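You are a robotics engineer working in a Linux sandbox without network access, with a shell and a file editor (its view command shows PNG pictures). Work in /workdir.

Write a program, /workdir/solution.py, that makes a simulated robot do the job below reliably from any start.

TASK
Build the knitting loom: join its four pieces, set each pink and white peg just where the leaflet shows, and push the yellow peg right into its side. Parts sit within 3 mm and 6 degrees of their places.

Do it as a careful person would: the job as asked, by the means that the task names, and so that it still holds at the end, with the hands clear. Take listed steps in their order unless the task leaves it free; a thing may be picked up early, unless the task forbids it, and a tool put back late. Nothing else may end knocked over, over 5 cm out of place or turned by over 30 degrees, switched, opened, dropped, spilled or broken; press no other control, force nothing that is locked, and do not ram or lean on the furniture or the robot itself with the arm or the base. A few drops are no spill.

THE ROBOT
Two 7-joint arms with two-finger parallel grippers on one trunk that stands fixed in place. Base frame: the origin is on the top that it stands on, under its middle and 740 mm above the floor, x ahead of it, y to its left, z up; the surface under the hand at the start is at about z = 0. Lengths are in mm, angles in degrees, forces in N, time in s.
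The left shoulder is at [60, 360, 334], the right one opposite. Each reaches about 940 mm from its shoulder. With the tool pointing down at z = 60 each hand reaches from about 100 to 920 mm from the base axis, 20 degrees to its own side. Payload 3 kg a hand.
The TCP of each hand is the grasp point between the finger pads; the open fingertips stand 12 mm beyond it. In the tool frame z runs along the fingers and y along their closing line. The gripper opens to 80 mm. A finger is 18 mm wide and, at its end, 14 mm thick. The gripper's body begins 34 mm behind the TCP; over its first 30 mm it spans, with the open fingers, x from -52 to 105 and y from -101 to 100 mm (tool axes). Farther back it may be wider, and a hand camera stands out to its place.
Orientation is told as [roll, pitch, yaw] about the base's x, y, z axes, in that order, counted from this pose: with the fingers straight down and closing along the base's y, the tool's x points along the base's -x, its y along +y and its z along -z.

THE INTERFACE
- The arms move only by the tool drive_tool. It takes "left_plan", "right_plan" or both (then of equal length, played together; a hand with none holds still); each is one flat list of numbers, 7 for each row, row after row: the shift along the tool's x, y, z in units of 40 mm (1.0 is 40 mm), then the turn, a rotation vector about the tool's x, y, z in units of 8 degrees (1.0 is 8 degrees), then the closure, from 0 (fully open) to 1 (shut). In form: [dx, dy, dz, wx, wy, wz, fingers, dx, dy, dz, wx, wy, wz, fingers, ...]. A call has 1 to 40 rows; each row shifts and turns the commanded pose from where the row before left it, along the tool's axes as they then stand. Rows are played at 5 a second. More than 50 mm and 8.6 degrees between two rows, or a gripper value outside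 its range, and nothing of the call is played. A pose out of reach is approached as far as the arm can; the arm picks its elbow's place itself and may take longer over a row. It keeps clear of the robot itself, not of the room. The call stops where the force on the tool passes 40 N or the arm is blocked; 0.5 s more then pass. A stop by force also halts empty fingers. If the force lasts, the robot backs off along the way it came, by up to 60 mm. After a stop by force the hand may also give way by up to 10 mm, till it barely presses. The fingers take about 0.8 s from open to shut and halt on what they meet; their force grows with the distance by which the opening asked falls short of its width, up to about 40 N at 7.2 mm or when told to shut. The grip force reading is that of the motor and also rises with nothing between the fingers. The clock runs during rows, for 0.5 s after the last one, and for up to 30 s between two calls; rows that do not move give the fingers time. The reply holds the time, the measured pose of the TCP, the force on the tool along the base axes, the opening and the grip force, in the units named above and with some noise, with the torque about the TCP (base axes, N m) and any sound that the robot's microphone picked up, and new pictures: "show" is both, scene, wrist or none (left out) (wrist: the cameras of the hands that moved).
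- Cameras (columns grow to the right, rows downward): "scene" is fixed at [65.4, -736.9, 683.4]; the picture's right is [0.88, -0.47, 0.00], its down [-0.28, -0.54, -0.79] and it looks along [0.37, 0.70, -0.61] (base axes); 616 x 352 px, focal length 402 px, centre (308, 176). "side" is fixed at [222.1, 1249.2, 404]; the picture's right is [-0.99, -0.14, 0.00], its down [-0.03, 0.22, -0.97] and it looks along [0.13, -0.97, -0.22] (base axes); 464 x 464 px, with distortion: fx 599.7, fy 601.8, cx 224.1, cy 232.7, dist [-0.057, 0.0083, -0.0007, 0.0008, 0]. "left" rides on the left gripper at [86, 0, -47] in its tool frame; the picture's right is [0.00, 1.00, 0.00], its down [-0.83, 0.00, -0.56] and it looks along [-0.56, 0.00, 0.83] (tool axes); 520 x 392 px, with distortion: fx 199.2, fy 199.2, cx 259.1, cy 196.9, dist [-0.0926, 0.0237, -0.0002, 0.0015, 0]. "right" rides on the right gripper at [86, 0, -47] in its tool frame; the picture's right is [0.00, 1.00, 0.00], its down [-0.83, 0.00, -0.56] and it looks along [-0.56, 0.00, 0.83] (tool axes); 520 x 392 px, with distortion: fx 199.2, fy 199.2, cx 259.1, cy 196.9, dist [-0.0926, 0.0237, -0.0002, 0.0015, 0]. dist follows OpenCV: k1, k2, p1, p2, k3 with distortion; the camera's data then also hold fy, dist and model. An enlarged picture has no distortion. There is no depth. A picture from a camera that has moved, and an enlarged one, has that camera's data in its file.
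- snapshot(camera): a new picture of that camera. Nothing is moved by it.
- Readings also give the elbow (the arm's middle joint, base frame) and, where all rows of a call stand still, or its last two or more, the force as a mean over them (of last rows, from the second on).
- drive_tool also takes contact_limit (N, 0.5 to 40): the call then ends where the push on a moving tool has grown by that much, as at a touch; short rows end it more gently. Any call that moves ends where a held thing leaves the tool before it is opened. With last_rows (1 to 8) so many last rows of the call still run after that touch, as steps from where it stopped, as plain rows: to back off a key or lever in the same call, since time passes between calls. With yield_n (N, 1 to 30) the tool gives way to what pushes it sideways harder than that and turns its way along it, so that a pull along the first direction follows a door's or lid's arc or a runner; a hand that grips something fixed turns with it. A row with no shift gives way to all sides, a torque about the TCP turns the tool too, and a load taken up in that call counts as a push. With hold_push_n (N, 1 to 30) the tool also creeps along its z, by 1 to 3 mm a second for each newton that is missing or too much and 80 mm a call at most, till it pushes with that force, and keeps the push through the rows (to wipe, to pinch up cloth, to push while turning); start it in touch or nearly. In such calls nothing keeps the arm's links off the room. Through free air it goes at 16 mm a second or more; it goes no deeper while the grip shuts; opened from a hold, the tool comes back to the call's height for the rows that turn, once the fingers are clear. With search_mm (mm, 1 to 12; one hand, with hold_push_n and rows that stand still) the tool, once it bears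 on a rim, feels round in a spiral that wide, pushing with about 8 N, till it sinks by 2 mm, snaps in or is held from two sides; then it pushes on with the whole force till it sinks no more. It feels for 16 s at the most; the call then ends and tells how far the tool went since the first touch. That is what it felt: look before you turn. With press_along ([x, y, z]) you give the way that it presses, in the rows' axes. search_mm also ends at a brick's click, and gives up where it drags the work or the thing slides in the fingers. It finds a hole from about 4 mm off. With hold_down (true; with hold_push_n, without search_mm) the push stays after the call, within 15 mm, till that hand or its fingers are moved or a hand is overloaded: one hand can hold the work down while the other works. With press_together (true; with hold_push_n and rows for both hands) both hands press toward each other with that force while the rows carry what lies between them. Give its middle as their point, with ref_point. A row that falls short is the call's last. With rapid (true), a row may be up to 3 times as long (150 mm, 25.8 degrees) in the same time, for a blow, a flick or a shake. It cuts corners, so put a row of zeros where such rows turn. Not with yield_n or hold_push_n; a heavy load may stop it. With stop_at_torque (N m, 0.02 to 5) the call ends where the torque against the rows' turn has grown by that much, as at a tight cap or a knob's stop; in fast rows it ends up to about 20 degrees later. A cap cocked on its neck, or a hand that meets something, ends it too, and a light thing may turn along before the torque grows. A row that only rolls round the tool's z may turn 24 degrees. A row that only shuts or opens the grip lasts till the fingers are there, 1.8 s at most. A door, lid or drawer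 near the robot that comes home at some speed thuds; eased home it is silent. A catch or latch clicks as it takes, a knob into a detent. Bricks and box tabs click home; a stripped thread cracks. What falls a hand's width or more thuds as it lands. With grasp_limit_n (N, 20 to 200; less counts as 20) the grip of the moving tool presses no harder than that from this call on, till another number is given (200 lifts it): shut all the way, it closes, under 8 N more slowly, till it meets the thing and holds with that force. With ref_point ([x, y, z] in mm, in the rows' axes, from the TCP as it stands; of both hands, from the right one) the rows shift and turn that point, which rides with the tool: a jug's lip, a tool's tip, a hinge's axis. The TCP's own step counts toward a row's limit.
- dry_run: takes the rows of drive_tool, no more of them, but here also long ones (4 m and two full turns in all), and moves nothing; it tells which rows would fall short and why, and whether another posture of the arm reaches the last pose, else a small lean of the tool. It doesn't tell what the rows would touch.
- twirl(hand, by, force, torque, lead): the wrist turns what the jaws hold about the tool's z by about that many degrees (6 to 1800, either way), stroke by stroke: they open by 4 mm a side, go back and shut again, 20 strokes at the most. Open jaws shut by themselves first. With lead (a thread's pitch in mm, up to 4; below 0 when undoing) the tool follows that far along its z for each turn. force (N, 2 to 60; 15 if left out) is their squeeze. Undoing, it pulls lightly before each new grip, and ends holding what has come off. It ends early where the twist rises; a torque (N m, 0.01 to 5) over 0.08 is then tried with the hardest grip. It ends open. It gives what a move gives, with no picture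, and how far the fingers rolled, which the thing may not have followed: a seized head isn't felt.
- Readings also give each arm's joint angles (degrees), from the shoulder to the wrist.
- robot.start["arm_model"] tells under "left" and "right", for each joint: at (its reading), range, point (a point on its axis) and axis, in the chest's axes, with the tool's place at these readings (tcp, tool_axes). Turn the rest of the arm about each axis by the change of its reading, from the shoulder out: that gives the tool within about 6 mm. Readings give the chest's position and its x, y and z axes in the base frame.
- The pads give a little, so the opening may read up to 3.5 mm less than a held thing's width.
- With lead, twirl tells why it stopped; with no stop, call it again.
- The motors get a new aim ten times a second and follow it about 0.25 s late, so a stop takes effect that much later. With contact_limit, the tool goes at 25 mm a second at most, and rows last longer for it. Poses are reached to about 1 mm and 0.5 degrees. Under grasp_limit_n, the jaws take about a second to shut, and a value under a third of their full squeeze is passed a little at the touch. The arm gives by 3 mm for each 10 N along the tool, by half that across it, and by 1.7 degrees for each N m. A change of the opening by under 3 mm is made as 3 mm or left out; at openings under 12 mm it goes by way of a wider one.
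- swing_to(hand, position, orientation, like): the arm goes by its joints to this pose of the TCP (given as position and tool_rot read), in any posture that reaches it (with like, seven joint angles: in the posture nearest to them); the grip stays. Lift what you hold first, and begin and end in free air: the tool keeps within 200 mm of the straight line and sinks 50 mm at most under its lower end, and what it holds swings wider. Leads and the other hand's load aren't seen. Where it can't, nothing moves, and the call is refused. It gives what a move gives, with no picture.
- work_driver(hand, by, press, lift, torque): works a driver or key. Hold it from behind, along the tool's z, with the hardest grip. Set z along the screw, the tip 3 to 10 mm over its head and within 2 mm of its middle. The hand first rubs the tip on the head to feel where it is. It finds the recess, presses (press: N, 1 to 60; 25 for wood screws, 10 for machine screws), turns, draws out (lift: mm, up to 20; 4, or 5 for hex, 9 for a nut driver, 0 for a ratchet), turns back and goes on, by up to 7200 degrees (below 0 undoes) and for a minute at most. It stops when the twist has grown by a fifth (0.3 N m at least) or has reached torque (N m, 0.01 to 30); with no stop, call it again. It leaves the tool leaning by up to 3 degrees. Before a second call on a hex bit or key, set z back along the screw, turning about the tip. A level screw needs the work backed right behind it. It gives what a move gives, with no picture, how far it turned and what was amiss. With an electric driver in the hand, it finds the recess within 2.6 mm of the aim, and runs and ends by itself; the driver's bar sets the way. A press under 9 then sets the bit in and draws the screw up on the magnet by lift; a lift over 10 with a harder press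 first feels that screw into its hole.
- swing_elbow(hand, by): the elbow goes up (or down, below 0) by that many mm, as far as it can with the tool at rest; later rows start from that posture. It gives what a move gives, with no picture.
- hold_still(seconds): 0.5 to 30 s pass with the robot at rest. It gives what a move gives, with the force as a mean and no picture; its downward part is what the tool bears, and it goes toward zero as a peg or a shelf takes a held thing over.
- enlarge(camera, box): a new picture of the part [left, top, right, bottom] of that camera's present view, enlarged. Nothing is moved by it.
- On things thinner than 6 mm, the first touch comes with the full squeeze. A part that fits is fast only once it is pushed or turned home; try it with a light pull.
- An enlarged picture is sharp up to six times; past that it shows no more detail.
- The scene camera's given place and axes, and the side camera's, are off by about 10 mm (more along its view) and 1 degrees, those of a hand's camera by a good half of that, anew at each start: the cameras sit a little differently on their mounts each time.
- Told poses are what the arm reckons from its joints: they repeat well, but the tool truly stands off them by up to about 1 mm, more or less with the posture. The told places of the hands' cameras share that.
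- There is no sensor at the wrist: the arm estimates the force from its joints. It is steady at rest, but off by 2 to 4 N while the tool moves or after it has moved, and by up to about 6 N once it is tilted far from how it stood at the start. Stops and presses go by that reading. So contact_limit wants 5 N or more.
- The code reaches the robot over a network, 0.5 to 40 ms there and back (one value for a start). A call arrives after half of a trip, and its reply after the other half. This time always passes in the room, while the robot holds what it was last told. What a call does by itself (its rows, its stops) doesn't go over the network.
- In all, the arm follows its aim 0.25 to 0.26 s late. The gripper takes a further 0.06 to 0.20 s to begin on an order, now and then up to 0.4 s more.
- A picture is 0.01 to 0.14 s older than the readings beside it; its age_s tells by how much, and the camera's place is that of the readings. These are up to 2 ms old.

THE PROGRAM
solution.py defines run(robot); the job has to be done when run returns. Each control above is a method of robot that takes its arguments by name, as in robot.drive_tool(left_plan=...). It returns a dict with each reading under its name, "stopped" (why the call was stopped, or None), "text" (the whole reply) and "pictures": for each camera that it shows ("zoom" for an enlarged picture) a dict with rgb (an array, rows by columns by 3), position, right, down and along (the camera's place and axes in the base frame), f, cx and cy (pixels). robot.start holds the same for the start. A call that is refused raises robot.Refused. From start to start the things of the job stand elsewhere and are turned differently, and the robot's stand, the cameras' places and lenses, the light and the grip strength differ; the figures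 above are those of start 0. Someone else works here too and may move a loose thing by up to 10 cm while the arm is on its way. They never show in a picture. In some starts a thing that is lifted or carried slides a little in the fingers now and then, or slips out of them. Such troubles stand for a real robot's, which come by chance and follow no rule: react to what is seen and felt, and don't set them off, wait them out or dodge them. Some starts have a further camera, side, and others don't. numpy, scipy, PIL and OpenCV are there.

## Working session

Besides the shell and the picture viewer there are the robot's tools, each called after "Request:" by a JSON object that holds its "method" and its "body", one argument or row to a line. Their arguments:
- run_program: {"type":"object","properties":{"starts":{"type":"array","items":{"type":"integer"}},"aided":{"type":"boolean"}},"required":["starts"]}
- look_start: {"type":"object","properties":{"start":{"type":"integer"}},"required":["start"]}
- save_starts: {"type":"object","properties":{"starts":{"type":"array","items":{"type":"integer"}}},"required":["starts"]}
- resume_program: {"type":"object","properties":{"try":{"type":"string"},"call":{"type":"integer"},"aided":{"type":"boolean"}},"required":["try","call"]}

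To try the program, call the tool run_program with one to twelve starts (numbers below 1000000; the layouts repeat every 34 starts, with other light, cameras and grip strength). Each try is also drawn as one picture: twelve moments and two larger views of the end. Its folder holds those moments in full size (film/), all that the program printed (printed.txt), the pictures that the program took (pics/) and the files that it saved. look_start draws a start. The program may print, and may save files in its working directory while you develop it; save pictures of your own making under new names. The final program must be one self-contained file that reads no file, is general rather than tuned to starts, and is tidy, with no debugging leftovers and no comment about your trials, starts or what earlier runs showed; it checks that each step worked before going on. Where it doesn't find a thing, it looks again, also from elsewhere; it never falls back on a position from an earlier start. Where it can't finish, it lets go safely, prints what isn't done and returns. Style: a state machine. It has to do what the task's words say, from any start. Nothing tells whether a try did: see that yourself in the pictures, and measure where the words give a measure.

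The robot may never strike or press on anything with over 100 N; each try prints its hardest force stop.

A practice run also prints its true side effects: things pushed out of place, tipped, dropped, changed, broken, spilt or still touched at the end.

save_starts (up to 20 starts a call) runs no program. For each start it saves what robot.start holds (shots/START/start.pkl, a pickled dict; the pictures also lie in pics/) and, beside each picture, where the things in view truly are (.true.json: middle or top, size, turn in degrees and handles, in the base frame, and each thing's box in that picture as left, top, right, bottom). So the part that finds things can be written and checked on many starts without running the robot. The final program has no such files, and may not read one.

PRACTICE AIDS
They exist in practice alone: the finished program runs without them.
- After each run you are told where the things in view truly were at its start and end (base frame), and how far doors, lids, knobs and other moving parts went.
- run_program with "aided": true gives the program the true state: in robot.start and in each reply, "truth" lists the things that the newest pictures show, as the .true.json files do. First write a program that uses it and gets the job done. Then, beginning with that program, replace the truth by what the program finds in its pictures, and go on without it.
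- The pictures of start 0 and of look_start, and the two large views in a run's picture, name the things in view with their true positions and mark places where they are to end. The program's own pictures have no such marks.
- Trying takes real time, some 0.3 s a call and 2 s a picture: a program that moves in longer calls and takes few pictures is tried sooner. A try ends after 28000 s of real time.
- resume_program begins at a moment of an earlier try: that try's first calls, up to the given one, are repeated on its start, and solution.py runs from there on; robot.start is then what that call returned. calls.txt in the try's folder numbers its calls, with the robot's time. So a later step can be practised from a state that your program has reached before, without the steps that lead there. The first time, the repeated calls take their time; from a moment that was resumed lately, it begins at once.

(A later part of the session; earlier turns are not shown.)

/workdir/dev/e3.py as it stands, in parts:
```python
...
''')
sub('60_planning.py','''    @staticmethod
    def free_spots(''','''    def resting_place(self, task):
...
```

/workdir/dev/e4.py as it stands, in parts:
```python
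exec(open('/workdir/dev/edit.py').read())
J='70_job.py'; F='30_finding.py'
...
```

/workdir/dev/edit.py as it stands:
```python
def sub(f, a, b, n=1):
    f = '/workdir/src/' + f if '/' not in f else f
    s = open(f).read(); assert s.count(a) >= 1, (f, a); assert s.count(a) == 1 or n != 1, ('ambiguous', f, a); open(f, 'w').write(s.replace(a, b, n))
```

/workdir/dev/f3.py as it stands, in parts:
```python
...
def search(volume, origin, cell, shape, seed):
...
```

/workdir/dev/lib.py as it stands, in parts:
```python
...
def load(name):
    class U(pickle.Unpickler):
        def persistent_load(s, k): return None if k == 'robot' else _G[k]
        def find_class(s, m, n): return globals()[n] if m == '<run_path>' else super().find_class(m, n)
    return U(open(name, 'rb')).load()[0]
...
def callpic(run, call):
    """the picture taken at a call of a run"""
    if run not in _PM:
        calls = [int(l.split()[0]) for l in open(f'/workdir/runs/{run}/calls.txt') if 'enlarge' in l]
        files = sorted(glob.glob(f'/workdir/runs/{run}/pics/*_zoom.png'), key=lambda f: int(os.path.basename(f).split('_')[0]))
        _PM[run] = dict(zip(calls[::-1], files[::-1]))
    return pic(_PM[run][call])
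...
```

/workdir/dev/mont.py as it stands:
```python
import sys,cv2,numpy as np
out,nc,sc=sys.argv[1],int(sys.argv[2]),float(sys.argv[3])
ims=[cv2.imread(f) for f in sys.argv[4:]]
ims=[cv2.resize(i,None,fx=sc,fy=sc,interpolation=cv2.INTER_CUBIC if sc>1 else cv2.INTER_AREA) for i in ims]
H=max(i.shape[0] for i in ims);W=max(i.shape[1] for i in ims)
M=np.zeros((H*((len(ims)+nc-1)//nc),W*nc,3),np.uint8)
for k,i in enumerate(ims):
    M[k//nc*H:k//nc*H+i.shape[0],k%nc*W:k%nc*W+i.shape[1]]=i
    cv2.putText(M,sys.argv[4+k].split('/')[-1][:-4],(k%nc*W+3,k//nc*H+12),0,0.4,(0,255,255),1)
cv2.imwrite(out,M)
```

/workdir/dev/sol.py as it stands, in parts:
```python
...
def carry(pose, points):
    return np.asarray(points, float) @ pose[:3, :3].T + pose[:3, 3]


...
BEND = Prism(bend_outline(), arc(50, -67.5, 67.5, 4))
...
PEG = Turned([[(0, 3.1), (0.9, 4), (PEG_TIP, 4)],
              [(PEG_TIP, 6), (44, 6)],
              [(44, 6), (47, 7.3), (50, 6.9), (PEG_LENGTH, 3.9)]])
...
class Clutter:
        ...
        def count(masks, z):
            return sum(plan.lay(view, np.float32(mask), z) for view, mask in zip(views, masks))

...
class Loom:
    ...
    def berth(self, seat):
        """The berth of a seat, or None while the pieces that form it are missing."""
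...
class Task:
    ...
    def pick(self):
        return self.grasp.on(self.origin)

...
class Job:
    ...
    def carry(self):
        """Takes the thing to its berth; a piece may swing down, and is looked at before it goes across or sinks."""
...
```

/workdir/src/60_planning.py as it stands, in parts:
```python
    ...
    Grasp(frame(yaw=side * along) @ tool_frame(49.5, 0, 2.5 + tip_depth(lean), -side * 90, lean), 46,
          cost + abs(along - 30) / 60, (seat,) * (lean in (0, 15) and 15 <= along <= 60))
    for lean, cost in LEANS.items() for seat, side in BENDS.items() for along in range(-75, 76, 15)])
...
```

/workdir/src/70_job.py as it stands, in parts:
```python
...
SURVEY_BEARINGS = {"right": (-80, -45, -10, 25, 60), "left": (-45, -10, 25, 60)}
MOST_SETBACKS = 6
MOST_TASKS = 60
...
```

```bash
cd /workdir && grep -v '  fit\|meas' runs/061_start196/log.txt | cut -c1-220
```

```text
RECOVER call 324 clock 398.9 real 286
    ! 326 drive_tool stopped in row 30 (right hand): the force on the tool changed by as much as was asked; the  [([418.6, -161.1, 66.1], [0.3, 0.8, -1.2])]
SURVEY call 329 clock 410.8 real 297
  found {'wood_f': 3, 'teal_f': 3, 'purple_f': 1, 'pink': 7, 'white': 7, 'yellow': 1} lying 1 seated 1 MB 411
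CHOOSE call 380 clock 442.2 real 358
  task teal bend [ 409. -134.   65.] -> spot [ 479. -122.    0.] right cost 7.48 pick [ 35. 464.  51. 110. -41.  22.] put [ 28. 530.  17.  77.  47.   0.]
FETCH call 381 clock 442.2 real 373
CARRY call 389 clock 484.8 real 384
AIM call 394 clock 494.5 real 396
LAY call 395 clock 494.5 real 397
RELEASE call 397 clock 497.4 real 399
CHECK call 399 clock 499.8 real 401
CHOOSE call 400 clock 499.8 real 401
  task teal bend [ 479. -123.    0.] -> right bend [426.  15.   0.] right cost 0.41 pick [ 24. 471.  14.  -9.  -0.   0.] put [ 40. 526.  14.   4.  -0.   0.]
FETCH call 401 clock 499.8 real 402
CARRY call 408 clock 510.2 real 409
AIM call 413 clock 515.2 real 417
ENTER call 414 clock 515.2 real 418
SEAT call 426 clock 521.9 real 429
RELEASE call 436 clock 528.0 real 443
    ! 437 drive_tool stopped in row 1 (right hand): the force on the tool passed its limit at 40 N (the reading  [([459.7, -19.2, 11.8], [0.2, 1.3, -0.1])]
CHECK call 439 clock 531.0 real 445
  seated right bend misfit 0.58 [0.17 0.21 0.  ]
CHOOSE call 440 clock 531.0 real 445
  task teal bend [ 158. -578.    0.] -> spot [ 197. -721.    0.] right cost 3.57 pick [-55. 217.  17.  22.  30.   0.] put [-62. 382.  17.   2.  30.   0.]
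FETCH call 441 clock 531.0 real 446
CARRY call 448 clock 542.1 real 453
AIM call 453 clock 549.3 real 461
LAY call 454 clock 549.3 real 462
RELEASE call 456 clock 552.2 real 465
CHECK call 458 clock 554.4 real 466
CHOOSE call 459 clock 554.4 real 467
  task teal bend [ 197. -721.    0.] -> left bend [326.  74.   0.] right cost 0.02 pick [-63. 357.  14.  33.  -0.   0.] put [ 64. 484.  14.  26.  -0.   0.]
FETCH call 460 clock 554.4 real 467
CARRY call 467 clock 562.2 real 473
  TROUBLE the teal bend is not seen in the hand
RECOVER call 469 clock 563.6 real 475
    ! 471 drive_tool stopped in row 37 (right hand): the force on the tool changed by as much as was asked; the  [([221.4, -679.5, 40.7], [0.8, 1.2, -2.2])]
SURVEY call 474 clock 576.8 real 486
  found {'wood_f': 3, 'purple_f': 1, 'teal_f': 3, 'pink': 7, 'white': 7, 'yellow': 1} lying 1 seated 2 MB 435
CHOOSE call 525 clock 607.3 real 545
  task teal bend [ 194. -717.    0.] -> left bend [327.  74.   0.] right cost 0.3 pick [-63. 350.  14.  36.  -0.   0.] put [ 63. 474.  14.  42.  -0.   0.]
FETCH call 526 clock 607.3 real 554
CARRY call 533 clock 641.9 real 560
AIM call 538 clock 653.2 real 574
ENTER call 539 clock 653.2 real 574
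SEAT call 551 clock 660.8 real 587
RELEASE call 558 clock 665.6 real 597
CHECK call 560 clock 668.1 real 599
  seated left bend misfit 0.46 [ 0.14 -0.23  0.  ]
CHOOSE call 561 clock 668.1 real 600
PARK call 561 clock 668.1 real 600
```

```bash
cd /workdir && awk '/^FETCH call 401/,/^CHOOSE call 440/' runs/061_start196/log.txt | cut -c1-200; awk '/^CARRY call 467/,/^RECOVER call 469/' runs/061_start196/log.txt | cut -c1-200; sed -n '/def seat/,/def release/p' src/70_job.py
```

```text
FETCH call 401 clock 499.8 real 402
      fit 404 P teal r 6 q 0.99 n 253 [-0.29  0.73 -0.29] [-0.09 -0.02  0.07]
      fit 404 P teal r 6 q 0.99 n 253 [-0.01  0.02 -0.29] [-0.08 -0.01  0.  ]
      fit 407 P teal r 3 q 0.84 n 174 [ 0.09  0.15 -0.58] [-0.06 -0.12  0.05]
CARRY call 408 clock 510.2 real 409
      fit 410 P teal r 2 q 0.91 n 150 [ 0.56 -0.11  0.64] [ 0.05 -0.07 -0.85]
      fit 412 P teal r 2 q 0.9 n 150 [ 0.54 -0.14  0.62] [-0.01 -0.11 -0.79]
AIM call 413 clock 515.2 real 417
      fit 414 P teal r 2 q 0.94 n 150 [ 0.54 -0.18  0.56] [ 0.17 -0.15 -0.77]
      fit 414 G purple r 8 q 0.98 n 178 [-1.02  0.53 -0.57] [-0.44  0.08 -0.03]
      fit 414 G purple r 0 q 0.98 n 178 [-0.98  0.48 -0.53] [-0.42  0.13 -0.01]
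      fit 414 G purple r 2 q 0.98 n 178 [ 0.04  0.12 -0.54] [-0.44  0.09 -0.  ]
      fit 414 G purple r 0 q 0.98 n 178 [ 0.03  0.13 -0.55] [-0.41  0.09  0.01]
ENTER call 414 clock 515.2 real 418
      fit 416 P teal r 2 q 0.91 n 100 [ 0.55 -0.31  0.38] [ 0.09 -0.37 -0.61]
      fit 416 G purple r 2.5 q 0.98 n 118 [-0.1  -0.13 -0.65] [-0.5   0.16  0.03]
      fit 416 G purple r 0 q 0.97 n 117 [-0.11 -0.11 -0.64] [-0.5   0.21  0.07]
    meas [ 0.46  0.36 25.36  0.15 -0.3  -0.31] F [ 1.1  0.  -2. ] w 31.1
      fit 418 P teal r 2 q 0.89 n 98 [ 0.59 -0.29  0.33] [ 0.09 -0.36 -0.66]
      fit 418 P teal r 2 q 0.92 n 100 [ 0.51 -0.17 -2.23] [ 0.14 -0.16 -0.67]
      fit 418 P teal r 2 q 0.37 n 112 [-1.23 -0.07 -0.55] [ 0.82  1.68 -0.24]
      fit 418 P teal r 2 q 0.48 n 93 [ 2.86 -0.2   0.8 ] [-0.2   0.08 -0.21]
      fit 418 G purple r 2.5 q 0.98 n 120 [ 0.18  0.37 -0.98] [-0.55  0.15 -0.01]
      fit 418 G purple r 0 q 0.98 n 120 [ 0.18  0.36 -0.99] [-0.56  0.15 -0.01]
    meas [-0.17  0.13 25.78 -0.03  0.42 -0.24] F [ 2.1  0.3 -2.5] w 31.1
      fit 420 P teal r 2 q 0.91 n 102 [ 0.58 -0.28  0.33] [-0.03 -0.35 -0.67]
      fit 420 G purple r 2.5 q 0.99 n 117 [ 0.04  0.21 -0.76] [-0.49  0.1   0.  ]
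      fit 420 G purple r 0 q 0.99 n 117 [ 0.04  0.23 -0.77] [-0.51  0.08 -0.02]
    meas [-0.06 -0.48 24.49 -0.35  0.03  0.29] F [ 2.9  0.2 -2.4] w 31.1
      fit 422 P teal r 2 q 0.92 n 106 [ 0.68 -0.23  0.35] [-0.03 -0.26 -0.75]
      fit 422 G purple r 2.5 q 0.97 n 117 [ 0.02 -0.05 -0.67] [-0.48  0.09  0.05]
      fit 422 G purple r 0 q 0.97 n 118 [ 0.03 -0.04 -0.67] [-0.49  0.08  0.03]
    meas [-0.04 -0.62 23.91 -0.01 -0.15  0.33] F [ 2.   0.9 -2.8] w 31.1
      fit 424 P teal r 2 q 0.93 n 103 [ 0.52 -0.24  0.43] [ 0.17 -0.39 -0.66]
      fit 424 G purple r 2.5 q 0.99 n 118 [ 0.04  0.58 -0.01] [-0.52 -0.02 -0.04]
      fit 424 G purple r 0 q 0.98 n 118 [ 0.03  0.58 -0.05] [-0.48 -0.04 -0.02]
    meas [-0.29  0.16 23.88  0.27  0.16 -0.2 ] F [ 1.6  0.5 -3.9] w 31.1
      fit 426 P teal r 2 q 0.91 n 119 [ 0.6  -0.22  0.38] [ 0.07 -0.33 -0.7 ]
      fit 426 G purple r 2.5 q 0.96 n 100 [ 0.3  -0.13 -1.04] [-0.49  0.26  0.17]
      fit 426 G purple r 0 q 0.71 n 101 [ 0.19 -0.3  -0.68] [-0.4   0.19  0.15]
    meas [ 0.41  0.21 14.59  0.36 -0.02 -0.35] F [ 0.6  0.2 -2.3] w 31.1
SEAT call 426 clock 521.9 real 429
      fit 427 P teal r 2 q 0.91 n 118 [ 0.67 -0.21  0.32] [-0.03 -0.35 -0.7 ]
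      fit 427 G purple r 2.5 q 0.95 n 100 [-0.06  0.06 -1.05] [-0.46  0.19 -0.03]
      fit 427 G purple r 0 q 0.9 n 101 [-0.14  0.06 -0.96] [-0.46  0.11 -0.02]
    meas [ 0.36  0.19 14.5   0.34  0.13 -0.33] F [ 0.6  0.2 -2.3] w 31.1
      fit 429 P teal r 2 q 0.93 n 117 [ 0.6  -0.23  0.4 ] [ 0.14 -0.29 -0.7 ]
      fit 429 G purple r 2.5 q 0.96 n 101 [ 0.07  0.19 -0.92] [-0.5   0.14 -0.06]
      fit 429 G purple r 0 q 0.96 n 102 [ 0.06  0.17 -0.83] [-0.49  0.21 -0.04]
    meas [ 0.34  0.2  14.14  0.27 -0.02 -0.29] F [ 0.5  0.3 -2.4] w 31.1
      fit 431 P teal r 2 q 0.91 n 119 [ 0.63 -0.24  0.39] [ 0.01 -0.25 -0.7 ]
      fit 431 G purple r 2.5 q 0.96 n 100 [-0.05  0.25 -0.91] [-0.4   0.32  0.06]
      fit 431 G purple r 0 q 0.96 n 101 [-0.03  0.3  -0.97] [-0.56  0.22 -0.03]
    meas [-0.56  0.16 14.06  0.31  0.14  0.25] F [ 1.1  0.5 -2. ] w 30.9
      fit 433 P teal r 2 q 0.9 n 119 [ 0.58 -0.2   0.39] [ 0.08 -0.33 -0.7 ]
      fit 433 P teal r 2 q 0.89 n 118 [ 0.61 -0.1  -2.28] [ 0.02 -0.07 -0.77]
      fit 433 P teal r 2 q 0.35 n 133 [-1.38  0.22 -0.74] [ 0.85  1.66 -0.6 ]
      fit 433 P teal r 2 q 0.38 n 124 [ 3.15 -0.18  0.31] [-1.08  0.09 -0.63]
      fit 433 G purple r 2.5 q 0.97 n 100 [ 0.09  0.13 -0.99] [-0.5   0.16 -0.  ]
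      fit 433 G purple r 0 q 0.96 n 101 [ 0.05  0.09 -0.87] [-0.4   0.29  0.1 ]
    meas [-0.6   0.26 13.95  0.29  0.07  0.25] F [ 1.2  0.5 -2. ] w 30.9
      fit 436 P teal r 2 q 0.95 n 150 [ 0.56 -0.1   0.6 ] [ 0.03 -0.16 -0.75]
      fit 436 G purple r 2.5 q 0.94 n 96 [ 0.28  0.23 -0.95] [-0.59  0.09  0.11]
      fit 436 G purple r 0 q 0.98 n 98 [ 0.18  0.09 -0.79] [-0.56  0.16  0.2 ]
    meas [ 0.18  0.57  0.35  0.51  0.21 -0.39] F [0.9 0.2 1.7] w 31.1
RELEASE call 436 clock 528.0 real 443
    ! 437 drive_tool stopped in row 1 (right hand): the force on the tool passed its limit at 40 N (the reading  [([459.7, -19.2, 11.8], [0.2, 1.3, -0.1])]
CHECK call 439 clock 531.0 real 445
      fit 440 G purple r 8 q 0.96 n 234 [ 0.35  0.2  -1.29] [-0.44  0.24 -0.01]
      fit 440 G purple r 0 q 0.95 n 236 [ 0.33  0.21 -1.29] [-0.4   0.26  0.  ]
      fit 440 G purple r 2 q 0.96 n 235 [ 0.07  0.14 -1.3 ] [-0.43  0.24 -0.  ]
      fit 440 G purple r 0 q 0.95 n 236 [ 0.07  0.15 -1.28] [-0.46  0.25  0.  ]
      fit 440 P teal r 6 q 0.99 n 242 [ 0.1  -0.23 -1.08] [-0.04  0.01  0.06]
  seated right bend misfit 0.58 [0.17 0.21 0.  ]
CHOOSE call 440 clock 531.0 real 445
CARRY call 467 clock 562.2 real 473
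      fit 469 P teal r 2 q 0.14 n 140 [ 0.38 -0.1   0.15] [-0.18  0.18 -0.15]
      fit 469 P teal r 2 q 0.15 n 137 [-0.21 -0.62  0.21] [ 0.55 -0.19  0.62]
      fit 469 P teal r 2 q 0.09 n 138 [-0.33 -0.22 -0.15] [ 0.07 -0.26  0.46]
      fit 469 P teal r 2 q 0.13 n 151 [ 0.18 -0.55  0.15] [-0.38  0.35 -0.39]
      fit 469 P teal r 9 q 0.11 n 142 [ 2.86  0.14 -0.63] [-0.39  6.61 -0.94]
      fit 469 P teal r 12 q 0.25 n 218 [4.33 1.09 0.06] [ 1.65 24.38  0.44]
  TROUBLE the teal bend is not seen in the hand
RECOVER call 469 clock 563.6 real 475
    def seat(self):
        """Pushes the thing home; a bend is first turned about its joint, so that its open end will take the bar."""
        task = self.task
        for _ in range(4):
            error = self.measure()
            if task.berth.seat not in BENDS or abs(yaw_of(error)) < 0.2:
                break
            joint = task.thing.pose @ frame(*task.berth.mouths[0])
            self.nudge(joint @ frame(yaw=-yaw_of(error)) @ inv(joint) @ task.thing.pose)
        for tolerance in (1.5, 1.5, SEATED):
            self.push(error[2, 3] + (2.5 if task.berth.seat == YELLOW else 1.2))
            error = self.measure()
            if error[2, 3] < tolerance:
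                return State.RELEASE
        raise Trouble(f"the {task.thing.name} did not go home")

    def release(self):
```

```bash
cd /workdir && grep -l "passed its limit" runs/0[4-6]*/log.txt | while read f; do grep -B3 "passed its limit" $f | grep -v "  fit" | cut -c1-190 | sed "s|^|$(basename $(dirname $f)) |"; done | tail -40; ls -d runs/0[4-6]* | wc -l; ls runs/061_start196/pics | tail -3
```

```text
051_start122   TROUBLE the teal bend is not seen in the hand
051_start122 RECOVER call 116 clock 187.6 real 401
051_start122     ! 118 drive_tool stopped in row 36 (right hand): the force on the tool passed its limit at 40 N (the readin  [([389.0, -446.4, 65.6], [-0.6, 0.5, 4.6])]
054_start122 RECOVER call 116 clock 187.6 real 83
054_start122     ! 118 drive_tool stopped in row 36 (right hand): the force on the tool passed its limit at 54 N (the readin  [([390.0, -447.8, 64.2], [-1.7, -0.6, 4.5])]
061_start196     meas [ 0.18  0.57  0.35  0.51  0.21 -0.39] F [0.9 0.2 1.7] w 31.1
061_start196 RELEASE call 436 clock 528.0 real 443
061_start196     ! 437 drive_tool stopped in row 1 (right hand): the force on the tool passed its limit at 40 N (the reading  [([459.7, -19.2, 11.8], [0.2, 1.3, -0.1])]
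71
595_zoom.png
599_zoom.json
599_zoom.png
```

```bash
cd /workdir && ls runs/061_start196/d043* runs/061_start196/d044* runs/061_start196/d0469*; python3 dev/mont.py /tmp/a.png 2 0.8 runs/061_start196/d0436_seat.jpg runs/061_start196/d0440_check.jpg runs/061_start196/d0466_fetch.jpg runs/061_start196/d0469_carry.jpg
```

```text
runs/061_start196/d0431_seat.jpg
runs/061_start196/d0433_seat.jpg
runs/061_start196/d0436_seat.jpg
runs/061_start196/d0440_check.jpg
runs/061_start196/d0444_fetch.jpg
runs/061_start196/d0447_fetch.jpg
runs/061_start196/d0469_carry.jpg
```

View /tmp/a.png

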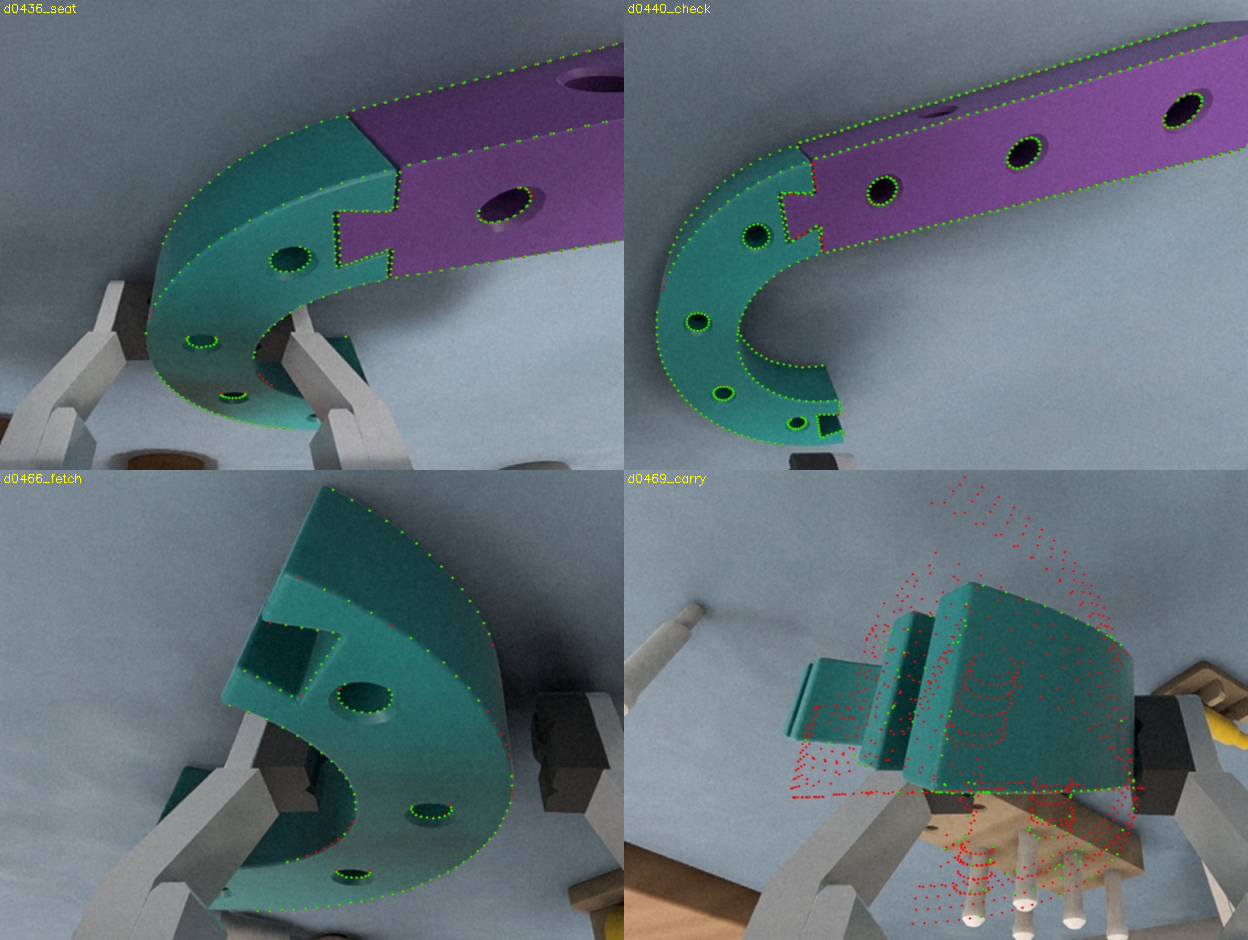

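```bash
cd /workdir && cat > /tmp/q.py <<'E'
import glob,sys,re
sys.path.insert(0,'dev')
from lib import *
def tcp(run,c):
    d=callpic(run,c); return np.array(d['position'])
run='061_start196'
for c in (404,407,426,433,436,466,532,558):
    try:
        d=callpic(run,c); print(c,np.round(d['position'],1), np.round(d['along'],2))
    except KeyError: print(c,'none')
for p in sorted(glob.glob(f'runs/{run}/st*_carry.pkl')):
    job=load(p); t=job.task; r=job.rig.readings
    print(p[-14:-10],r[t.arm.name+'_position'], t.pick[:3,3], t.arm.drift[:3,3], job.held[:3,3])
for run in sorted(os.path.basename(x) for x in glob.glob('runs/060*')+glob.glob('runs/059*')):
    out=[]
    for p in sorted(glob.glob(f'runs/{run}/st*_carry.pkl')):
        job=load(p); t=job.task; r=job.rig.readings
        if t.thing.shape is not PEG and abs(t.pick[2,2])>.99: out.append(r[t.arm.name+'_position'][2])
        if t.thing.shape is PEG: break
    print(run,out)
E
python3 /tmp/q.py
```

```text
404 [ 408.6 -192.2  134.5] [ 0.54  0.14 -0.83]
407 [ 408.9 -192.5   60.8] [ 0.54  0.14 -0.83]
426 [398.7 -77.6  75.2] [ 0.4   0.38 -0.83]
433 [398.5 -77.4  74.8] [ 0.4   0.38 -0.83]
436 [398.5 -77.6  61. ] [ 0.4   0.38 -0.83]
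466 [ 147.1 -635.9   62.1] [ 0.49 -0.28 -0.83]
532 [ 140.2 -631.9   61.2] [ 0.5  -0.26 -0.82]
558 [300.6 -21.7  61.6] [-0.14  0.54 -0.83]
0389 [440.4, -94.9, 51.4] [440.36 -95.34  49.4 ] [0.24 1.59 0.84] [-11.1   49.51  13.33]
0408 [491.7, -170.3, 13.7] [ 491.58 -169.92   14.5 ] [0.06 0.24 0.42] [ 0.19 49.51 13.6 ]
0448 [184.9, -535.5, 17.6] [ 184.9  -535.74   17.39] [0.27 0.4  0.49] [ -8.7  -49.6   14.87]
0467 [221.6, -678.1, 14.8] [ 221.95 -678.72   14.5 ] [ 0.34  0.56 -0.05] [ -0.35 -49.48  15.22]
0533 [216.3, -672.1, 14.5] [ 216.56 -671.57   14.5 ] [1.73 0.32 0.64] [ -0.57 -49.41  15.06]
059_start181 [14.3, 14.2, 15.5, 14.6]
059_start182 [14.0, 14.4, 14.2, 14.7]
059_start183 [14.0, 14.3, 14.6, 14.1, 14.6, 15.0]
059_start184 [14.6, 14.4, 14.4, 14.7]
059_start185 [13.8, 13.7, 14.0, 14.4]
059_start186 [14.5, 14.6, 15.2]
059_start187 [14.1, 14.8, 14.9, 14.5]
059_start188 [14.4, 14.5, 14.3, 14.9, 14.6]
060_start189 [14.5, 14.4, 14.1, 14.1, 15.2]
060_start191 [14.1, 14.7, 14.6]
060_start192 [15.0, 14.1, 15.2, 14.7]
060_start193 [14.2, 14.9, 14.6]
060_start195 [14.8, 14.3, 14.1, 13.9]
060_start196 [14.6, 13.6, 14.8, 14.3]
060_start198 [14.3, 13.7, 14.4, 14.8]
060_start199 [14.7, 14.6, 14.8]
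```

```bash
cd /workdir && cat > /tmp/q.py <<'E'
import glob,sys,re
sys.path.insert(0,'dev')
from lib import *
from collections import defaultdict
st=defaultdict(list)
for run in sorted(os.path.basename(x) for x in glob.glob('runs/05[6-9]*')+glob.glob('runs/06*')):
    log=open(f'runs/{run}/log.txt').read()
    for p in sorted(glob.glob(f'runs/{run}/st*_carry.pkl')):
        job=load(p); t=job.task
        if t.thing.shape is PEG: break
        if t.thing.shape is BEND:
            c=int(p[-14:-10]); seg=log.split(f'CARRY call {c} ')[1]; seg=re.split('CHOOSE call|RECOVER call',seg)[0]
            off=abs(carry(inv(t.grasp.pose),BEND.middle)[0])
            m=re.search(r'misfit ([\d.]+)',seg)
            st[(round(off/4)*4, bool(t.berth.seat))].append('T:'+re.search('TROUBLE (.{0,40})',seg)[1][-12:] if 'TROUBLE' in seg else f"{seg.count('ENTER call')}/{m[1] if m else ''}")
for k in sorted(st): print(k,len(st[k]),st[k])
E
python3 /tmp/q.py
```

```text
(4, False) 2 ['0/', '0/']
(8, False) 1 ['0/']
(8, True) 5 ['1/1.72', '1/0.5', '1/0.88', '1/0.55', '1/0.58']
(12, False) 3 ['0/', '0/', '0/']
(16, False) 12 ['0/', 'T: in the hand', '0/', '0/', '0/', '0/', '0/', '0/', '0/', '0/', '0/', '0/']
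(16, True) 44 ['1/2.11', '1/0.78', '1/1.24', '1/1.03', '1/1.6', '1/1.72', '1/0.64', '1/1.65', '1/1.87', '1/0.89', '1/1.98', '1/1.09', '1/0.4', '1/1.83', '1/0.96', '1/0.77', '1/0.81', '1/1.56', '1/1.21', '1/1.41', '1/', '1/1.23', '1/0.84', '1/0.52', '1/0.94', '1/0.89', '1/0.79', '1/0.37', '1/0.21', '1/1.7', '1/0.98', '1/0.52', '1/0.62', '1/0.96', '1/0.71', '1/0.54', '1/0.59', '1/0.35', '1/0.71', 'T: in the hand', '1/0.69', '1/1.37', '1/0.39', 'T: in the hand']
(20, False) 5 ['0/', '0/', '0/', '0/', '0/']
(24, False) 2 ['T:: stopped in', '0/']
(24, True) 16 ['1/1.53', '1/0.55', '1/0.77', '1/1.33', '1/2.1', '1/0.59', '1/0.85', '1/0.84', '1/0.37', '1/0.68', '1/0.63', '1/0.82', '1/0.84', 'T: in the hand', '1/0.32', '1/0.46']
(28, True) 5 ['1/1.22', '1/1.7', '1/1.09', '1/1.34', '1/0.87']
(32, False) 1 ['0/']
```

```bash
cd /workdir && python3 - <<'E'
exec(open('dev/edit.py').read())
sub('60_planning.py', "cost + abs(along - 30) / 60, (seat,)", "cost + abs(along) / 60, (seat,)")
sub('70_job.py', "MOST_SETBACKS = 6", "MOST_SETBACKS = 10")
E
bash dev/build.sh dev/tail.py; awk 'length>120' src/*.py
```

```text
(no output)
```

Request:
{"method": "run_program", "body": {
  "starts": [200,201,202,203,204,205,206,207]
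}}

```text
start 200: the program ran to its end; ended at 810 s after 601 calls; force stops 0; side effects: none; picture: runs/062_start200/film.png
truly, at the start (base frame, mm): knitting loom bar middle [340.0, -221.0, 11.0], turned -66.0 degrees; knitting loom bar middle [403.0, -69.0, 11.0], turned -52.0 degrees; knitting loom bend middle [221.0, -146.0, 11.0], turned -149.0 degrees; knitting loom bend middle [283.0, -412.0, 11.0], turned 2.0 degrees; loom peg middle [143.0, 133.0, 26.0], turned 112.0 degrees; loom peg middle [191.0, 67.0, 36.0], turned -101.0 degrees; loom peg middle [242.0, 102.0, 36.0], turned -101.0 degrees; loom peg middle [234.0, 59.0, 36.0], turned -101.0 degrees; loom peg middle [285.0, 94.0, 36.0], turned -101.0 degrees; loom peg middle [420.0, 65.0, 26.0], turned -150.0 degrees; loom peg middle [329.0, 86.0, 36.0], turned -101.0 degrees; loom peg middle [356.0, -441.0, 6.0], turned -172.0 degrees; loom peg middle [192.0, -632.0, 26.0], turned -35.0 degrees; loom peg middle [422.0, -493.0, 36.0], turned -94.0 degrees; loom peg middle [419.0, -537.0, 36.0], turned -94.0 degrees; loom peg middle [466.0, -496.0, 36.0], turned -94.0 degrees
truly, at the end (base frame, mm): knitting loom bar middle [348.0, -132.0, 11.0], turned 135.0 degrees; knitting loom bar middle [277.0, -202.0, 11.0], turned -45.0 degrees; knitting loom bend middle [249.0, -104.0, 11.0], turned 134.0 degrees; knitting loom bend middle [376.0, -231.0, 11.0], turned -45.0 degrees; loom peg middle [277.0, -202.0, 34.0], turned 106.0 degrees; loom peg middle [334.0, -254.0, 34.0], turned -92.0 degrees; loom peg middle [253.0, -81.0, 34.0], turned -104.0 degrees; loom peg middle [225.0, -145.0, 34.0], turned -144.0 degrees; loom peg middle [399.0, -227.0, 34.0], turned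 -132.0 degrees; loom peg middle [321.0, -106.0, 34.0], turned -169.0 degrees; loom peg middle [374.0, -159.0, 34.0], turned -108.0 degrees; loom peg middle [250.0, -175.0, 34.0], turned 161.0 degrees; loom peg middle [226.0, -107.0, 34.0], turned 69.0 degrees; loom peg middle [291.0, -81.0, 34.0], turned 24.0 degrees; loom peg middle [303.0, -229.0, 34.0], turned -103.0 degrees; loom peg middle [348.0, -132.0, 34.0], turned -46.0 degrees
The loom is built.
tasks 23 setbacks 0 calls 601 clock 810.2 real 1460

start 201: the program ran to its end; ended at 860 s after 637 calls; force stops 0; side effects: none; picture: runs/062_start201/film.png
truly, at the start (base frame, mm): knitting loom bar middle [199.0, -35.0, 11.0], turned 126.0 degrees; knitting loom bar middle [309.0, -220.0, 11.0], turned -146.0 degrees; knitting loom bend middle [322.0, 127.0, 11.0], turned 91.0 degrees; knitting loom bend middle [401.0, -18.0, 11.0], turned -3.0 degrees; loom peg middle [200.0, 222.0, 26.0], turned -141.0 degrees; loom peg middle [269.0, 218.0, 36.0], turned -90.0 degrees; loom peg middle [313.0, 262.0, 36.0], turned -90.0 degrees; loom peg middle [313.0, 218.0, 36.0], turned -90.0 degrees; loom peg middle [357.0, 262.0, 36.0], turned -90.0 degrees; loom peg middle [357.0, 218.0, 36.0], turned -90.0 degrees; loom peg middle [401.0, 262.0, 36.0], turned -90.0 degrees; loom peg middle [172.0, -164.0, 26.0], turned 56.0 degrees; loom peg middle [234.0, -435.0, 26.0], turned -115.0 degrees; loom peg middle [208.0, -285.0, 26.0], turned 12.0 degrees; loom peg middle [168.0, -237.0, 26.0], turned -21.0 degrees; loom peg middle [413.0, -217.0, 26.0], turned -66.0 degrees
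truly, at the end (base frame, mm): knitting loom bar middle [295.0, 3.0, 11.0], turned 72.0 degrees; knitting loom bar middle [200.0, 35.0, 11.0], turned -108.0 degrees; knitting loom bend middle [275.0, 104.0, 11.0], turned 71.0 degrees; knitting loom bend middle [220.0, -66.0, 11.0], turned -109.0 degrees; loom peg middle [306.0, 39.0, 34.0], turned -175.0 degrees; loom peg middle [283.0, -33.0, 34.0], turned -110.0 degrees; loom peg middle [228.0, 107.0, 34.0], turned 10.0 degrees; loom peg middle [298.0, 111.0, 34.0], turned -142.0 degrees; loom peg middle [200.0, 35.0, 34.0], turned -137.0 degrees; loom peg middle [234.0, -85.0, 34.0], turned -95.0 degrees; loom peg middle [181.0, -39.0, 34.0], turned -156.0 degrees; loom peg middle [295.0, 3.0, 34.0], turned 83.0 degrees; loom peg middle [212.0, 71.0, 34.0], turned -28.0 degrees; loom peg middle [197.0, -73.0, 34.0], turned 94.0 degrees; loom peg middle [189.0, -1.0, 34.0], turned 6.0 degrees; loom peg middle [268.0, -68.0, 34.0], turned -45.0 degrees
The loom is built.
tasks 22 setbacks 0 calls 637 clock 859.8 real 1587

start 202: the program ran to its end; ended at 1005 s after 752 calls; force stops 0; side effects: none; picture: runs/062_start202/film.png
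truly, at the start (base frame, mm): knitting loom bar middle [286.0, -61.0, 11.0], turned -120.0 degrees; knitting loom bar middle [429.0, -40.0, 11.0], turned -128.0 degrees; knitting loom bend middle [134.0, 102.0, 11.0], turned -77.0 degrees; knitting loom bend middle [317.0, -242.0, 11.0], turned -54.0 degrees; loom peg middle [279.0, 314.0, 26.0], turned 41.0 degrees; loom peg middle [308.0, 163.0, 36.0], turned -93.0 degrees; loom peg middle [354.0, 204.0, 36.0], turned -93.0 degrees; loom peg middle [352.0, 161.0, 36.0], turned -93.0 degrees; loom peg middle [398.0, 202.0, 36.0], turned -93.0 degrees; loom peg middle [385.0, 134.0, 26.0], turned -13.0 degrees; loom peg middle [403.0, 317.0, 26.0], turned -165.0 degrees; loom peg middle [216.0, -332.0, 26.0], turned 131.0 degrees; loom peg middle [281.0, -465.0, 26.0], turned 124.0 degrees; loom peg middle [313.0, -358.0, 36.0], turned -90.0 degrees; loom peg middle [313.0, -402.0, 36.0], turned -90.0 degrees; loom peg middle [357.0, -358.0, 36.0], turned -90.0 degrees
truly, at the end (base frame, mm): knitting loom bar middle [390.0, 528.0, 11.0], turned -75.0 degrees; knitting loom bar middle [486.0, 553.0, 11.0], turned -75.0 degrees; knitting loom bend middle [461.0, 454.0, 11.0], turned -76.0 degrees; knitting loom bend middle [415.0, 627.0, 11.0], turned 105.0 degrees; loom peg middle [400.0, 491.0, 34.0], turned 47.0 degrees; loom peg middle [393.0, 635.0, 34.0], turned -5.0 degrees; loom peg middle [463.0, 626.0, 34.0], turned -42.0 degrees; loom peg middle [380.0, 564.0, 34.0], turned -46.0 degrees; loom peg middle [446.0, 436.0, 34.0], turned -53.0 degrees; loom peg middle [486.0, 553.0, 34.0], turned 56.0 degrees; loom peg middle [503.0, 478.0, 34.0], turned -136.0 degrees; loom peg middle [496.0, 516.0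, 34.0], turned -138.0 degrees; loom peg middle [374.0, 602.0, 34.0], turned -45.0 degrees; loom peg middle [413.0, 455.0, 34.0], turned 12.0 degrees; loom peg middle [483.0, 445.0, 34.0], turned 56.0 degrees; loom peg middle [430.0, 645.0, 34.0], turned -3.0 degrees
call 70 CARRY: the left hand did not arrive: stopped in row 17 (left hand): the held thing left the tool; the commanded pose is now the measured one
call 192 CARRY: the left hand did not arrive: stopped in row 4 (left hand): the held thing left the tool; the commanded pose is now the measured one
The loom is built.
tasks 24 setbacks 2 calls 752 clock 1004.6 real 1602

start 203: the program ran to its end; ended at 928 s after 689 calls; force stops 0; side effects: none; picture: runs/062_start203/film.png
truly, at the start (base frame, mm): knitting loom bar middle [291.0, -103.0, 11.0], turned 81.0 degrees; knitting loom bar middle [152.0, 66.0, 11.0], turned 75.0 degrees; knitting loom bend middle [290.0, 431.0, 11.0], turned -94.0 degrees; knitting loom bend middle [106.0, -148.0, 11.0], turned 61.0 degrees; loom peg middle [262.0, 274.0, 6.0], turned 78.0 degrees; loom peg middle [203.0, 233.0, 26.0], turned 172.0 degrees; loom peg middle [347.0, 243.0, 36.0], turned -106.0 degrees; loom peg middle [335.0, 201.0, 36.0], turned -106.0 degrees; loom peg middle [389.0, 231.0, 36.0], turned -106.0 degrees; loom peg middle [377.0, 189.0, 36.0], turned -106.0 degrees; loom peg middle [491.0, 326.0, 26.0], turned 147.0 degrees; loom peg middle [279.0, -281.0, 36.0], turned -89.0 degrees; loom peg middle [225.0, -385.0, 26.0], turned 12.0 degrees; loom peg middle [323.0, -280.0, 36.0], turned -89.0 degrees; loom peg middle [202.0, -429.0, 26.0], turned -99.0 degrees; loom peg middle [367.0, -279.0, 36.0], turned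 -89.0 degrees
truly, at the end (base frame, mm): knitting loom bar middle [493.0, -450.0, 11.0], turned -89.0 degrees; knitting loom bar middle [593.0, -449.0, 11.0], turned 91.0 degrees; knitting loom bend middle [542.0, -360.0, 11.0], turned 91.0 degrees; knitting loom bend middle [544.0, -539.0, 11.0], turned -90.0 degrees; loom peg middle [593.0, -449.0, 34.0], turned -3.0 degrees; loom peg middle [525.0, -553.0, 34.0], turned -169.0 degrees; loom peg middle [590.0, -526.0, 34.0], turned -179.0 degrees; loom peg middle [523.0, -347.0, 34.0], turned 169.0 degrees; loom peg middle [588.0, -372.0, 34.0], turned 166.0 degrees; loom peg middle [494.0, -488.0, 34.0], turned 178.0 degrees; loom peg middle [493.0, -412.0, 34.0], turned -19.0 degrees; loom peg middle [593.0, -487.0, 34.0], turned 107.0 degrees; loom peg middle [593.0, -412.0, 34.0], turned 74.0 degrees; loom peg middle [493.0, -450.0, 34.0], turned -31.0 degrees; loom peg middle [561.0, -346.0, 34.0], turned -112.0 degrees; loom peg middle [563.0, -553.0, 34.0], turned -124.0 degrees
The loom is built.
tasks 27 setbacks 0 calls 689 clock 927.5 real 1454

start 204: the program ran to its end; ended at 830 s after 653 calls; force stops 0; side effects: none; picture: runs/062_start204/film.png
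truly, at the start (base frame, mm): knitting loom bar middle [207.0, -142.0, 11.0], turned -75.0 degrees; knitting loom bar middle [363.0, 153.0, 11.0], turned -160.0 degrees; knitting loom bend middle [272.0, -12.0, 11.0], turned -94.0 degrees; knitting loom bend middle [427.0, -106.0, 11.0], turned -80.0 degrees; loom peg middle [308.0, 336.0, 26.0], turned -92.0 degrees; loom peg middle [364.0, 316.0, 36.0], turned -118.0 degrees; loom peg middle [439.0, 380.0, 6.0], turned 162.0 degrees; loom peg middle [402.0, 296.0, 36.0], turned -118.0 degrees; loom peg middle [462.0, 314.0, 36.0], turned -118.0 degrees; loom peg middle [410.0, 235.0, 6.0], turned 152.0 degrees; loom peg middle [530.0, 295.0, 26.0], turned 170.0 degrees; loom peg middle [228.0, -239.0, 26.0], turned 178.0 degrees; loom peg middle [250.0, -349.0, 26.0], turned 96.0 degrees; loom peg middle [432.0, -291.0, 26.0], turned 61.0 degrees; loom peg middle [408.0, -355.0, 36.0], turned -111.0 degrees; loom peg middle [465.0, -330.0, 36.0], turned -111.0 degrees
truly, at the end (base frame, mm): knitting loom bar middle [303.0, 60.0, 11.0], turned -164.0 degrees; knitting loom bar middle [330.0, -36.0, 11.0], turned 16.0 degrees; knitting loom bend middle [230.0, -13.0, 11.0], turned -164.0 degrees; knitting loom bend middle [403.0, 38.0, 11.0], turned 16.0 degrees; loom peg middle [330.0, -36.0, 34.0], turned -125.0 degrees; loom peg middle [256.0, -54.0, 34.0], turned 154.0 degrees; loom peg middle [411.0, 60.0, 34.0], turned 79.0 degrees; loom peg middle [340.0, 71.0, 34.0], turned -149.0 degrees; loom peg middle [403.0, -11.0, 34.0], turned -152.0 degrees; loom peg middle [212.0, 2.0, 34.0], turned 154.0 degrees; loom peg middle [267.0, 50.0, 34.0], turned 78.0 degrees; loom peg middle [231.0, 35.0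, 34.0], turned -165.0 degrees; loom peg middle [377.0, 78.0, 34.0], turned -159.0 degrees; loom peg middle [294.0, -46.0, 34.0], turned 22.0 degrees; loom peg middle [366.0, -25.0, 34.0], turned -73.0 degrees; loom peg middle [421.0, 23.0, 34.0], turned -58.0 degrees
The loom is built.
tasks 24 setbacks 0 calls 653 clock 829.6 real 1373

start 205: the program ran to its end; ended at 781 s after 594 calls; force stops 0; side effects: none; picture: runs/062_start205/film.png
truly, at the start (base frame, mm): knitting loom bar middle [140.0, 122.0, 11.0], turned -95.0 degrees; knitting loom bar middle [453.0, 148.0, 11.0], turned -108.0 degrees; knitting loom bend middle [324.0, 80.0, 11.0], turned -64.0 degrees; knitting loom bend middle [353.0, -67.0, 11.0], turned -131.0 degrees; loom peg middle [340.0, 401.0, 26.0], turned 57.0 degrees; loom peg middle [202.0, 296.0, 36.0], turned -86.0 degrees; loom peg middle [243.0, 343.0, 36.0], turned -86.0 degrees; loom peg middle [246.0, 299.0, 36.0], turned -86.0 degrees; loom peg middle [287.0, 346.0, 36.0], turned -86.0 degrees; loom peg middle [290.0, 302.0, 36.0], turned -86.0 degrees; loom peg middle [470.0, 286.0, 26.0], turned 53.0 degrees; loom peg middle [258.0, -253.0, 36.0], turned -88.0 degrees; loom peg middle [166.0, -240.0, 26.0], turned 91.0 degrees; loom peg middle [302.0, -251.0, 36.0], turned -88.0 degrees; loom peg middle [303.0, -295.0, 36.0], turned -88.0 degrees; loom peg middle [334.0, -204.0, 6.0], turned -180.0 degrees
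truly, at the end (base frame, mm): knitting loom bar middle [395.0, 546.0, 11.0], turned -75.0 degrees; knitting loom bar middle [491.0, 571.0, 11.0], turned -75.0 degrees; knitting loom bend middle [420.0, 645.0, 11.0], turned 105.0 degrees; knitting loom bend middle [467.0, 472.0, 11.0], turned -75.0 degrees; loom peg middle [508.0, 496.0, 34.0], turned 43.0 degrees; loom peg middle [468.0, 644.0, 34.0], turned -96.0 degrees; loom peg middle [491.0, 571.0, 34.0], turned -122.0 degrees; loom peg middle [405.0, 509.0, 34.0], turned -64.0 degrees; loom peg middle [397.0, 653.0, 34.0], turned -164.0 degrees; loom peg middle [385.0, 582.0, 34.0], turned -42.0 degrees; loom peg middle [451.0, 454.0, 34.0], turned 82.0 degrees; loom peg middle [434.0, 663.0, 34.0], turned 32.0 degrees; loom peg middle [379.0, 620.0, 34.0], turned -100.0 degrees; loom peg middle [395.0, 546.0, 34.0], turned -18.0 degrees; loom peg middle [482.0, 607.0, 34.0], turned 13.0 degrees; loom peg middle [488.0, 463.0, 34.0], turned -41.0 degrees
The loom is built.
tasks 21 setbacks 0 calls 594 clock 781.2 real 1403

start 206: the program ran to its end; ended at 757 s after 612 calls; force stops 0; side effects: none; picture: runs/062_start206/film.png
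truly, at the start (base frame, mm): knitting loom bar middle [307.0, -190.0, 11.0], turned -15.0 degrees; knitting loom bar middle [334.0, -62.0, 11.0], turned 67.0 degrees; knitting loom bend middle [141.0, -31.0, 11.0], turned -78.0 degrees; knitting loom bend middle [102.0, -533.0, 11.0], turned -1.0 degrees; loom peg middle [185.0, 168.0, 26.0], turned 170.0 degrees; loom peg middle [269.0, 68.0, 36.0], turned -90.0 degrees; loom peg middle [313.0, 112.0, 36.0], turned -90.0 degrees; loom peg middle [313.0, 68.0, 36.0], turned -90.0 degrees; loom peg middle [357.0, 112.0, 36.0], turned -90.0 degrees; loom peg middle [357.0, 68.0, 36.0], turned -90.0 degrees; loom peg middle [401.0, 112.0, 36.0], turned -90.0 degrees; loom peg middle [274.0, -557.0, 36.0], turned -90.0 degrees; loom peg middle [274.0, -601.0, 36.0], turned -90.0 degrees; loom peg middle [318.0, -557.0, 36.0], turned -90.0 degrees; loom peg middle [318.0, -601.0, 36.0], turned -90.0 degrees; loom peg middle [362.0, -557.0, 36.0], turned -90.0 degrees
truly, at the end (base frame, mm): knitting loom bar middle [341.0, -131.0, 11.0], turned 119.0 degrees; knitting loom bar middle [254.0, -179.0, 11.0], turned 119.0 degrees; knitting loom bend middle [341.0, -233.0, 11.0], turned -61.0 degrees; knitting loom bend middle [254.0, -76.0, 11.0], turned 119.0 degrees; loom peg middle [294.0, -244.0, 34.0], turned 148.0 degrees; loom peg middle [253.0, -179.0, 34.0], turned -117.0 degrees; loom peg middle [364.0, -236.0, 34.0], turned -101.0 degrees; loom peg middle [264.0, -55.0, 34.0], turned -136.0 degrees; loom peg middle [360.0, -164.0, 34.0], turned -132.0 degrees; loom peg middle [220.0, -110.0, 34.0], turned -110.0 degrees; loom peg middle [323.0, -98.0, 34.0], turned -123.0 degrees; loom peg middle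 [235.0, -146.0, 34.0], turned 29.0 degrees; loom peg middle [331.0, -255.0, 34.0], turned -54.0 degrees; loom peg middle [272.0, -212.0, 34.0], turned 10.0 degrees; loom peg middle [231.0, -73.0, 34.0], turned 5.0 degrees; loom peg middle [301.0, -66.0, 34.0], turned 48.0 degrees
The loom is built.
tasks 21 setbacks 0 calls 612 clock 756.6 real 1312

start 207: the program ran to its end; ended at 868 s after 627 calls; force stops 0; side effects: none; picture: runs/062_start207/film.png
truly, at the start (base frame, mm): knitting loom bar middle [209.0, -313.0, 11.0], turned -60.0 degrees; knitting loom bar middle [416.0, -192.0, 11.0], turned -96.0 degrees; knitting loom bend middle [358.0, -365.0, 11.0], turned -141.0 degrees; loom peg middle [241.0, 140.0, 26.0], turned -58.0 degrees; loom peg middle [326.0, 38.0, 36.0], turned -113.0 degrees; loom peg middle [384.0, 61.0, 36.0], turned -113.0 degrees; loom peg middle [367.0, 21.0, 36.0], turned -113.0 degrees; loom peg middle [424.0, 45.0, 36.0], turned -113.0 degrees; loom peg middle [407.0, 4.0, 36.0], turned -113.0 degrees; loom peg middle [508.0, 25.0, 6.0], turned -81.0 degrees; loom peg middle [248.0, -459.0, 26.0], turned -122.0 degrees; loom peg middle [292.0, -627.0, 26.0], turned -137.0 degrees; loom peg middle [313.0, -508.0, 36.0], turned -90.0 degrees; loom peg middle [313.0, -552.0, 36.0], turned -90.0 degrees; loom peg middle [357.0, -508.0, 36.0], turned -90.0 degrees; loom peg middle [357.0, -552.0, 36.0], turned -90.0 degrees
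truly, at the end (base frame, mm): knitting loom bar middle [440.0, 258.0, 11.0], turned 136.0 degrees; knitting loom bar middle [369.0, 187.0, 11.0], turned -44.0 degrees; knitting loom bend middle [469.0, 160.0, 11.0], turned -44.0 degrees; knitting loom bend middle [340.0, 285.0, 11.0], turned 135.0 degrees; loom peg middle [369.0, 187.0, 34.0], turned -72.0 degrees; loom peg middle [412.0, 284.0, 34.0], turned -134.0 degrees; loom peg middle [427.0, 136.0, 34.0], turned -140.0 degrees; loom peg middle [492.0, 164.0, 34.0], turned -143.0 degrees; loom peg middle [317.0, 243.0, 34.0], turned -107.0 degrees; loom peg middle [467.0, 231.0, 34.0], turned -101.0 degrees; loom peg middle [344.0, 308.0, 34.0], turned 176.0 degrees; loom peg middle [317.0, 281.0, 34.0], turned 149.0 degrees; loom peg middle [440.0, 258.0, 34.0], turned -58.0 degrees; loom peg middle [383.0, 308.0, 34.0], turned -106.0 degrees; loom peg middle [466.0, 137.0, 34.0], turned -5.0 degrees; loom peg middle [397.0, 161.0, 34.0], turned 35.0 degrees
The loom is built.
tasks 23 setbacks 0 calls 627 clock 867.6 real 1442
```

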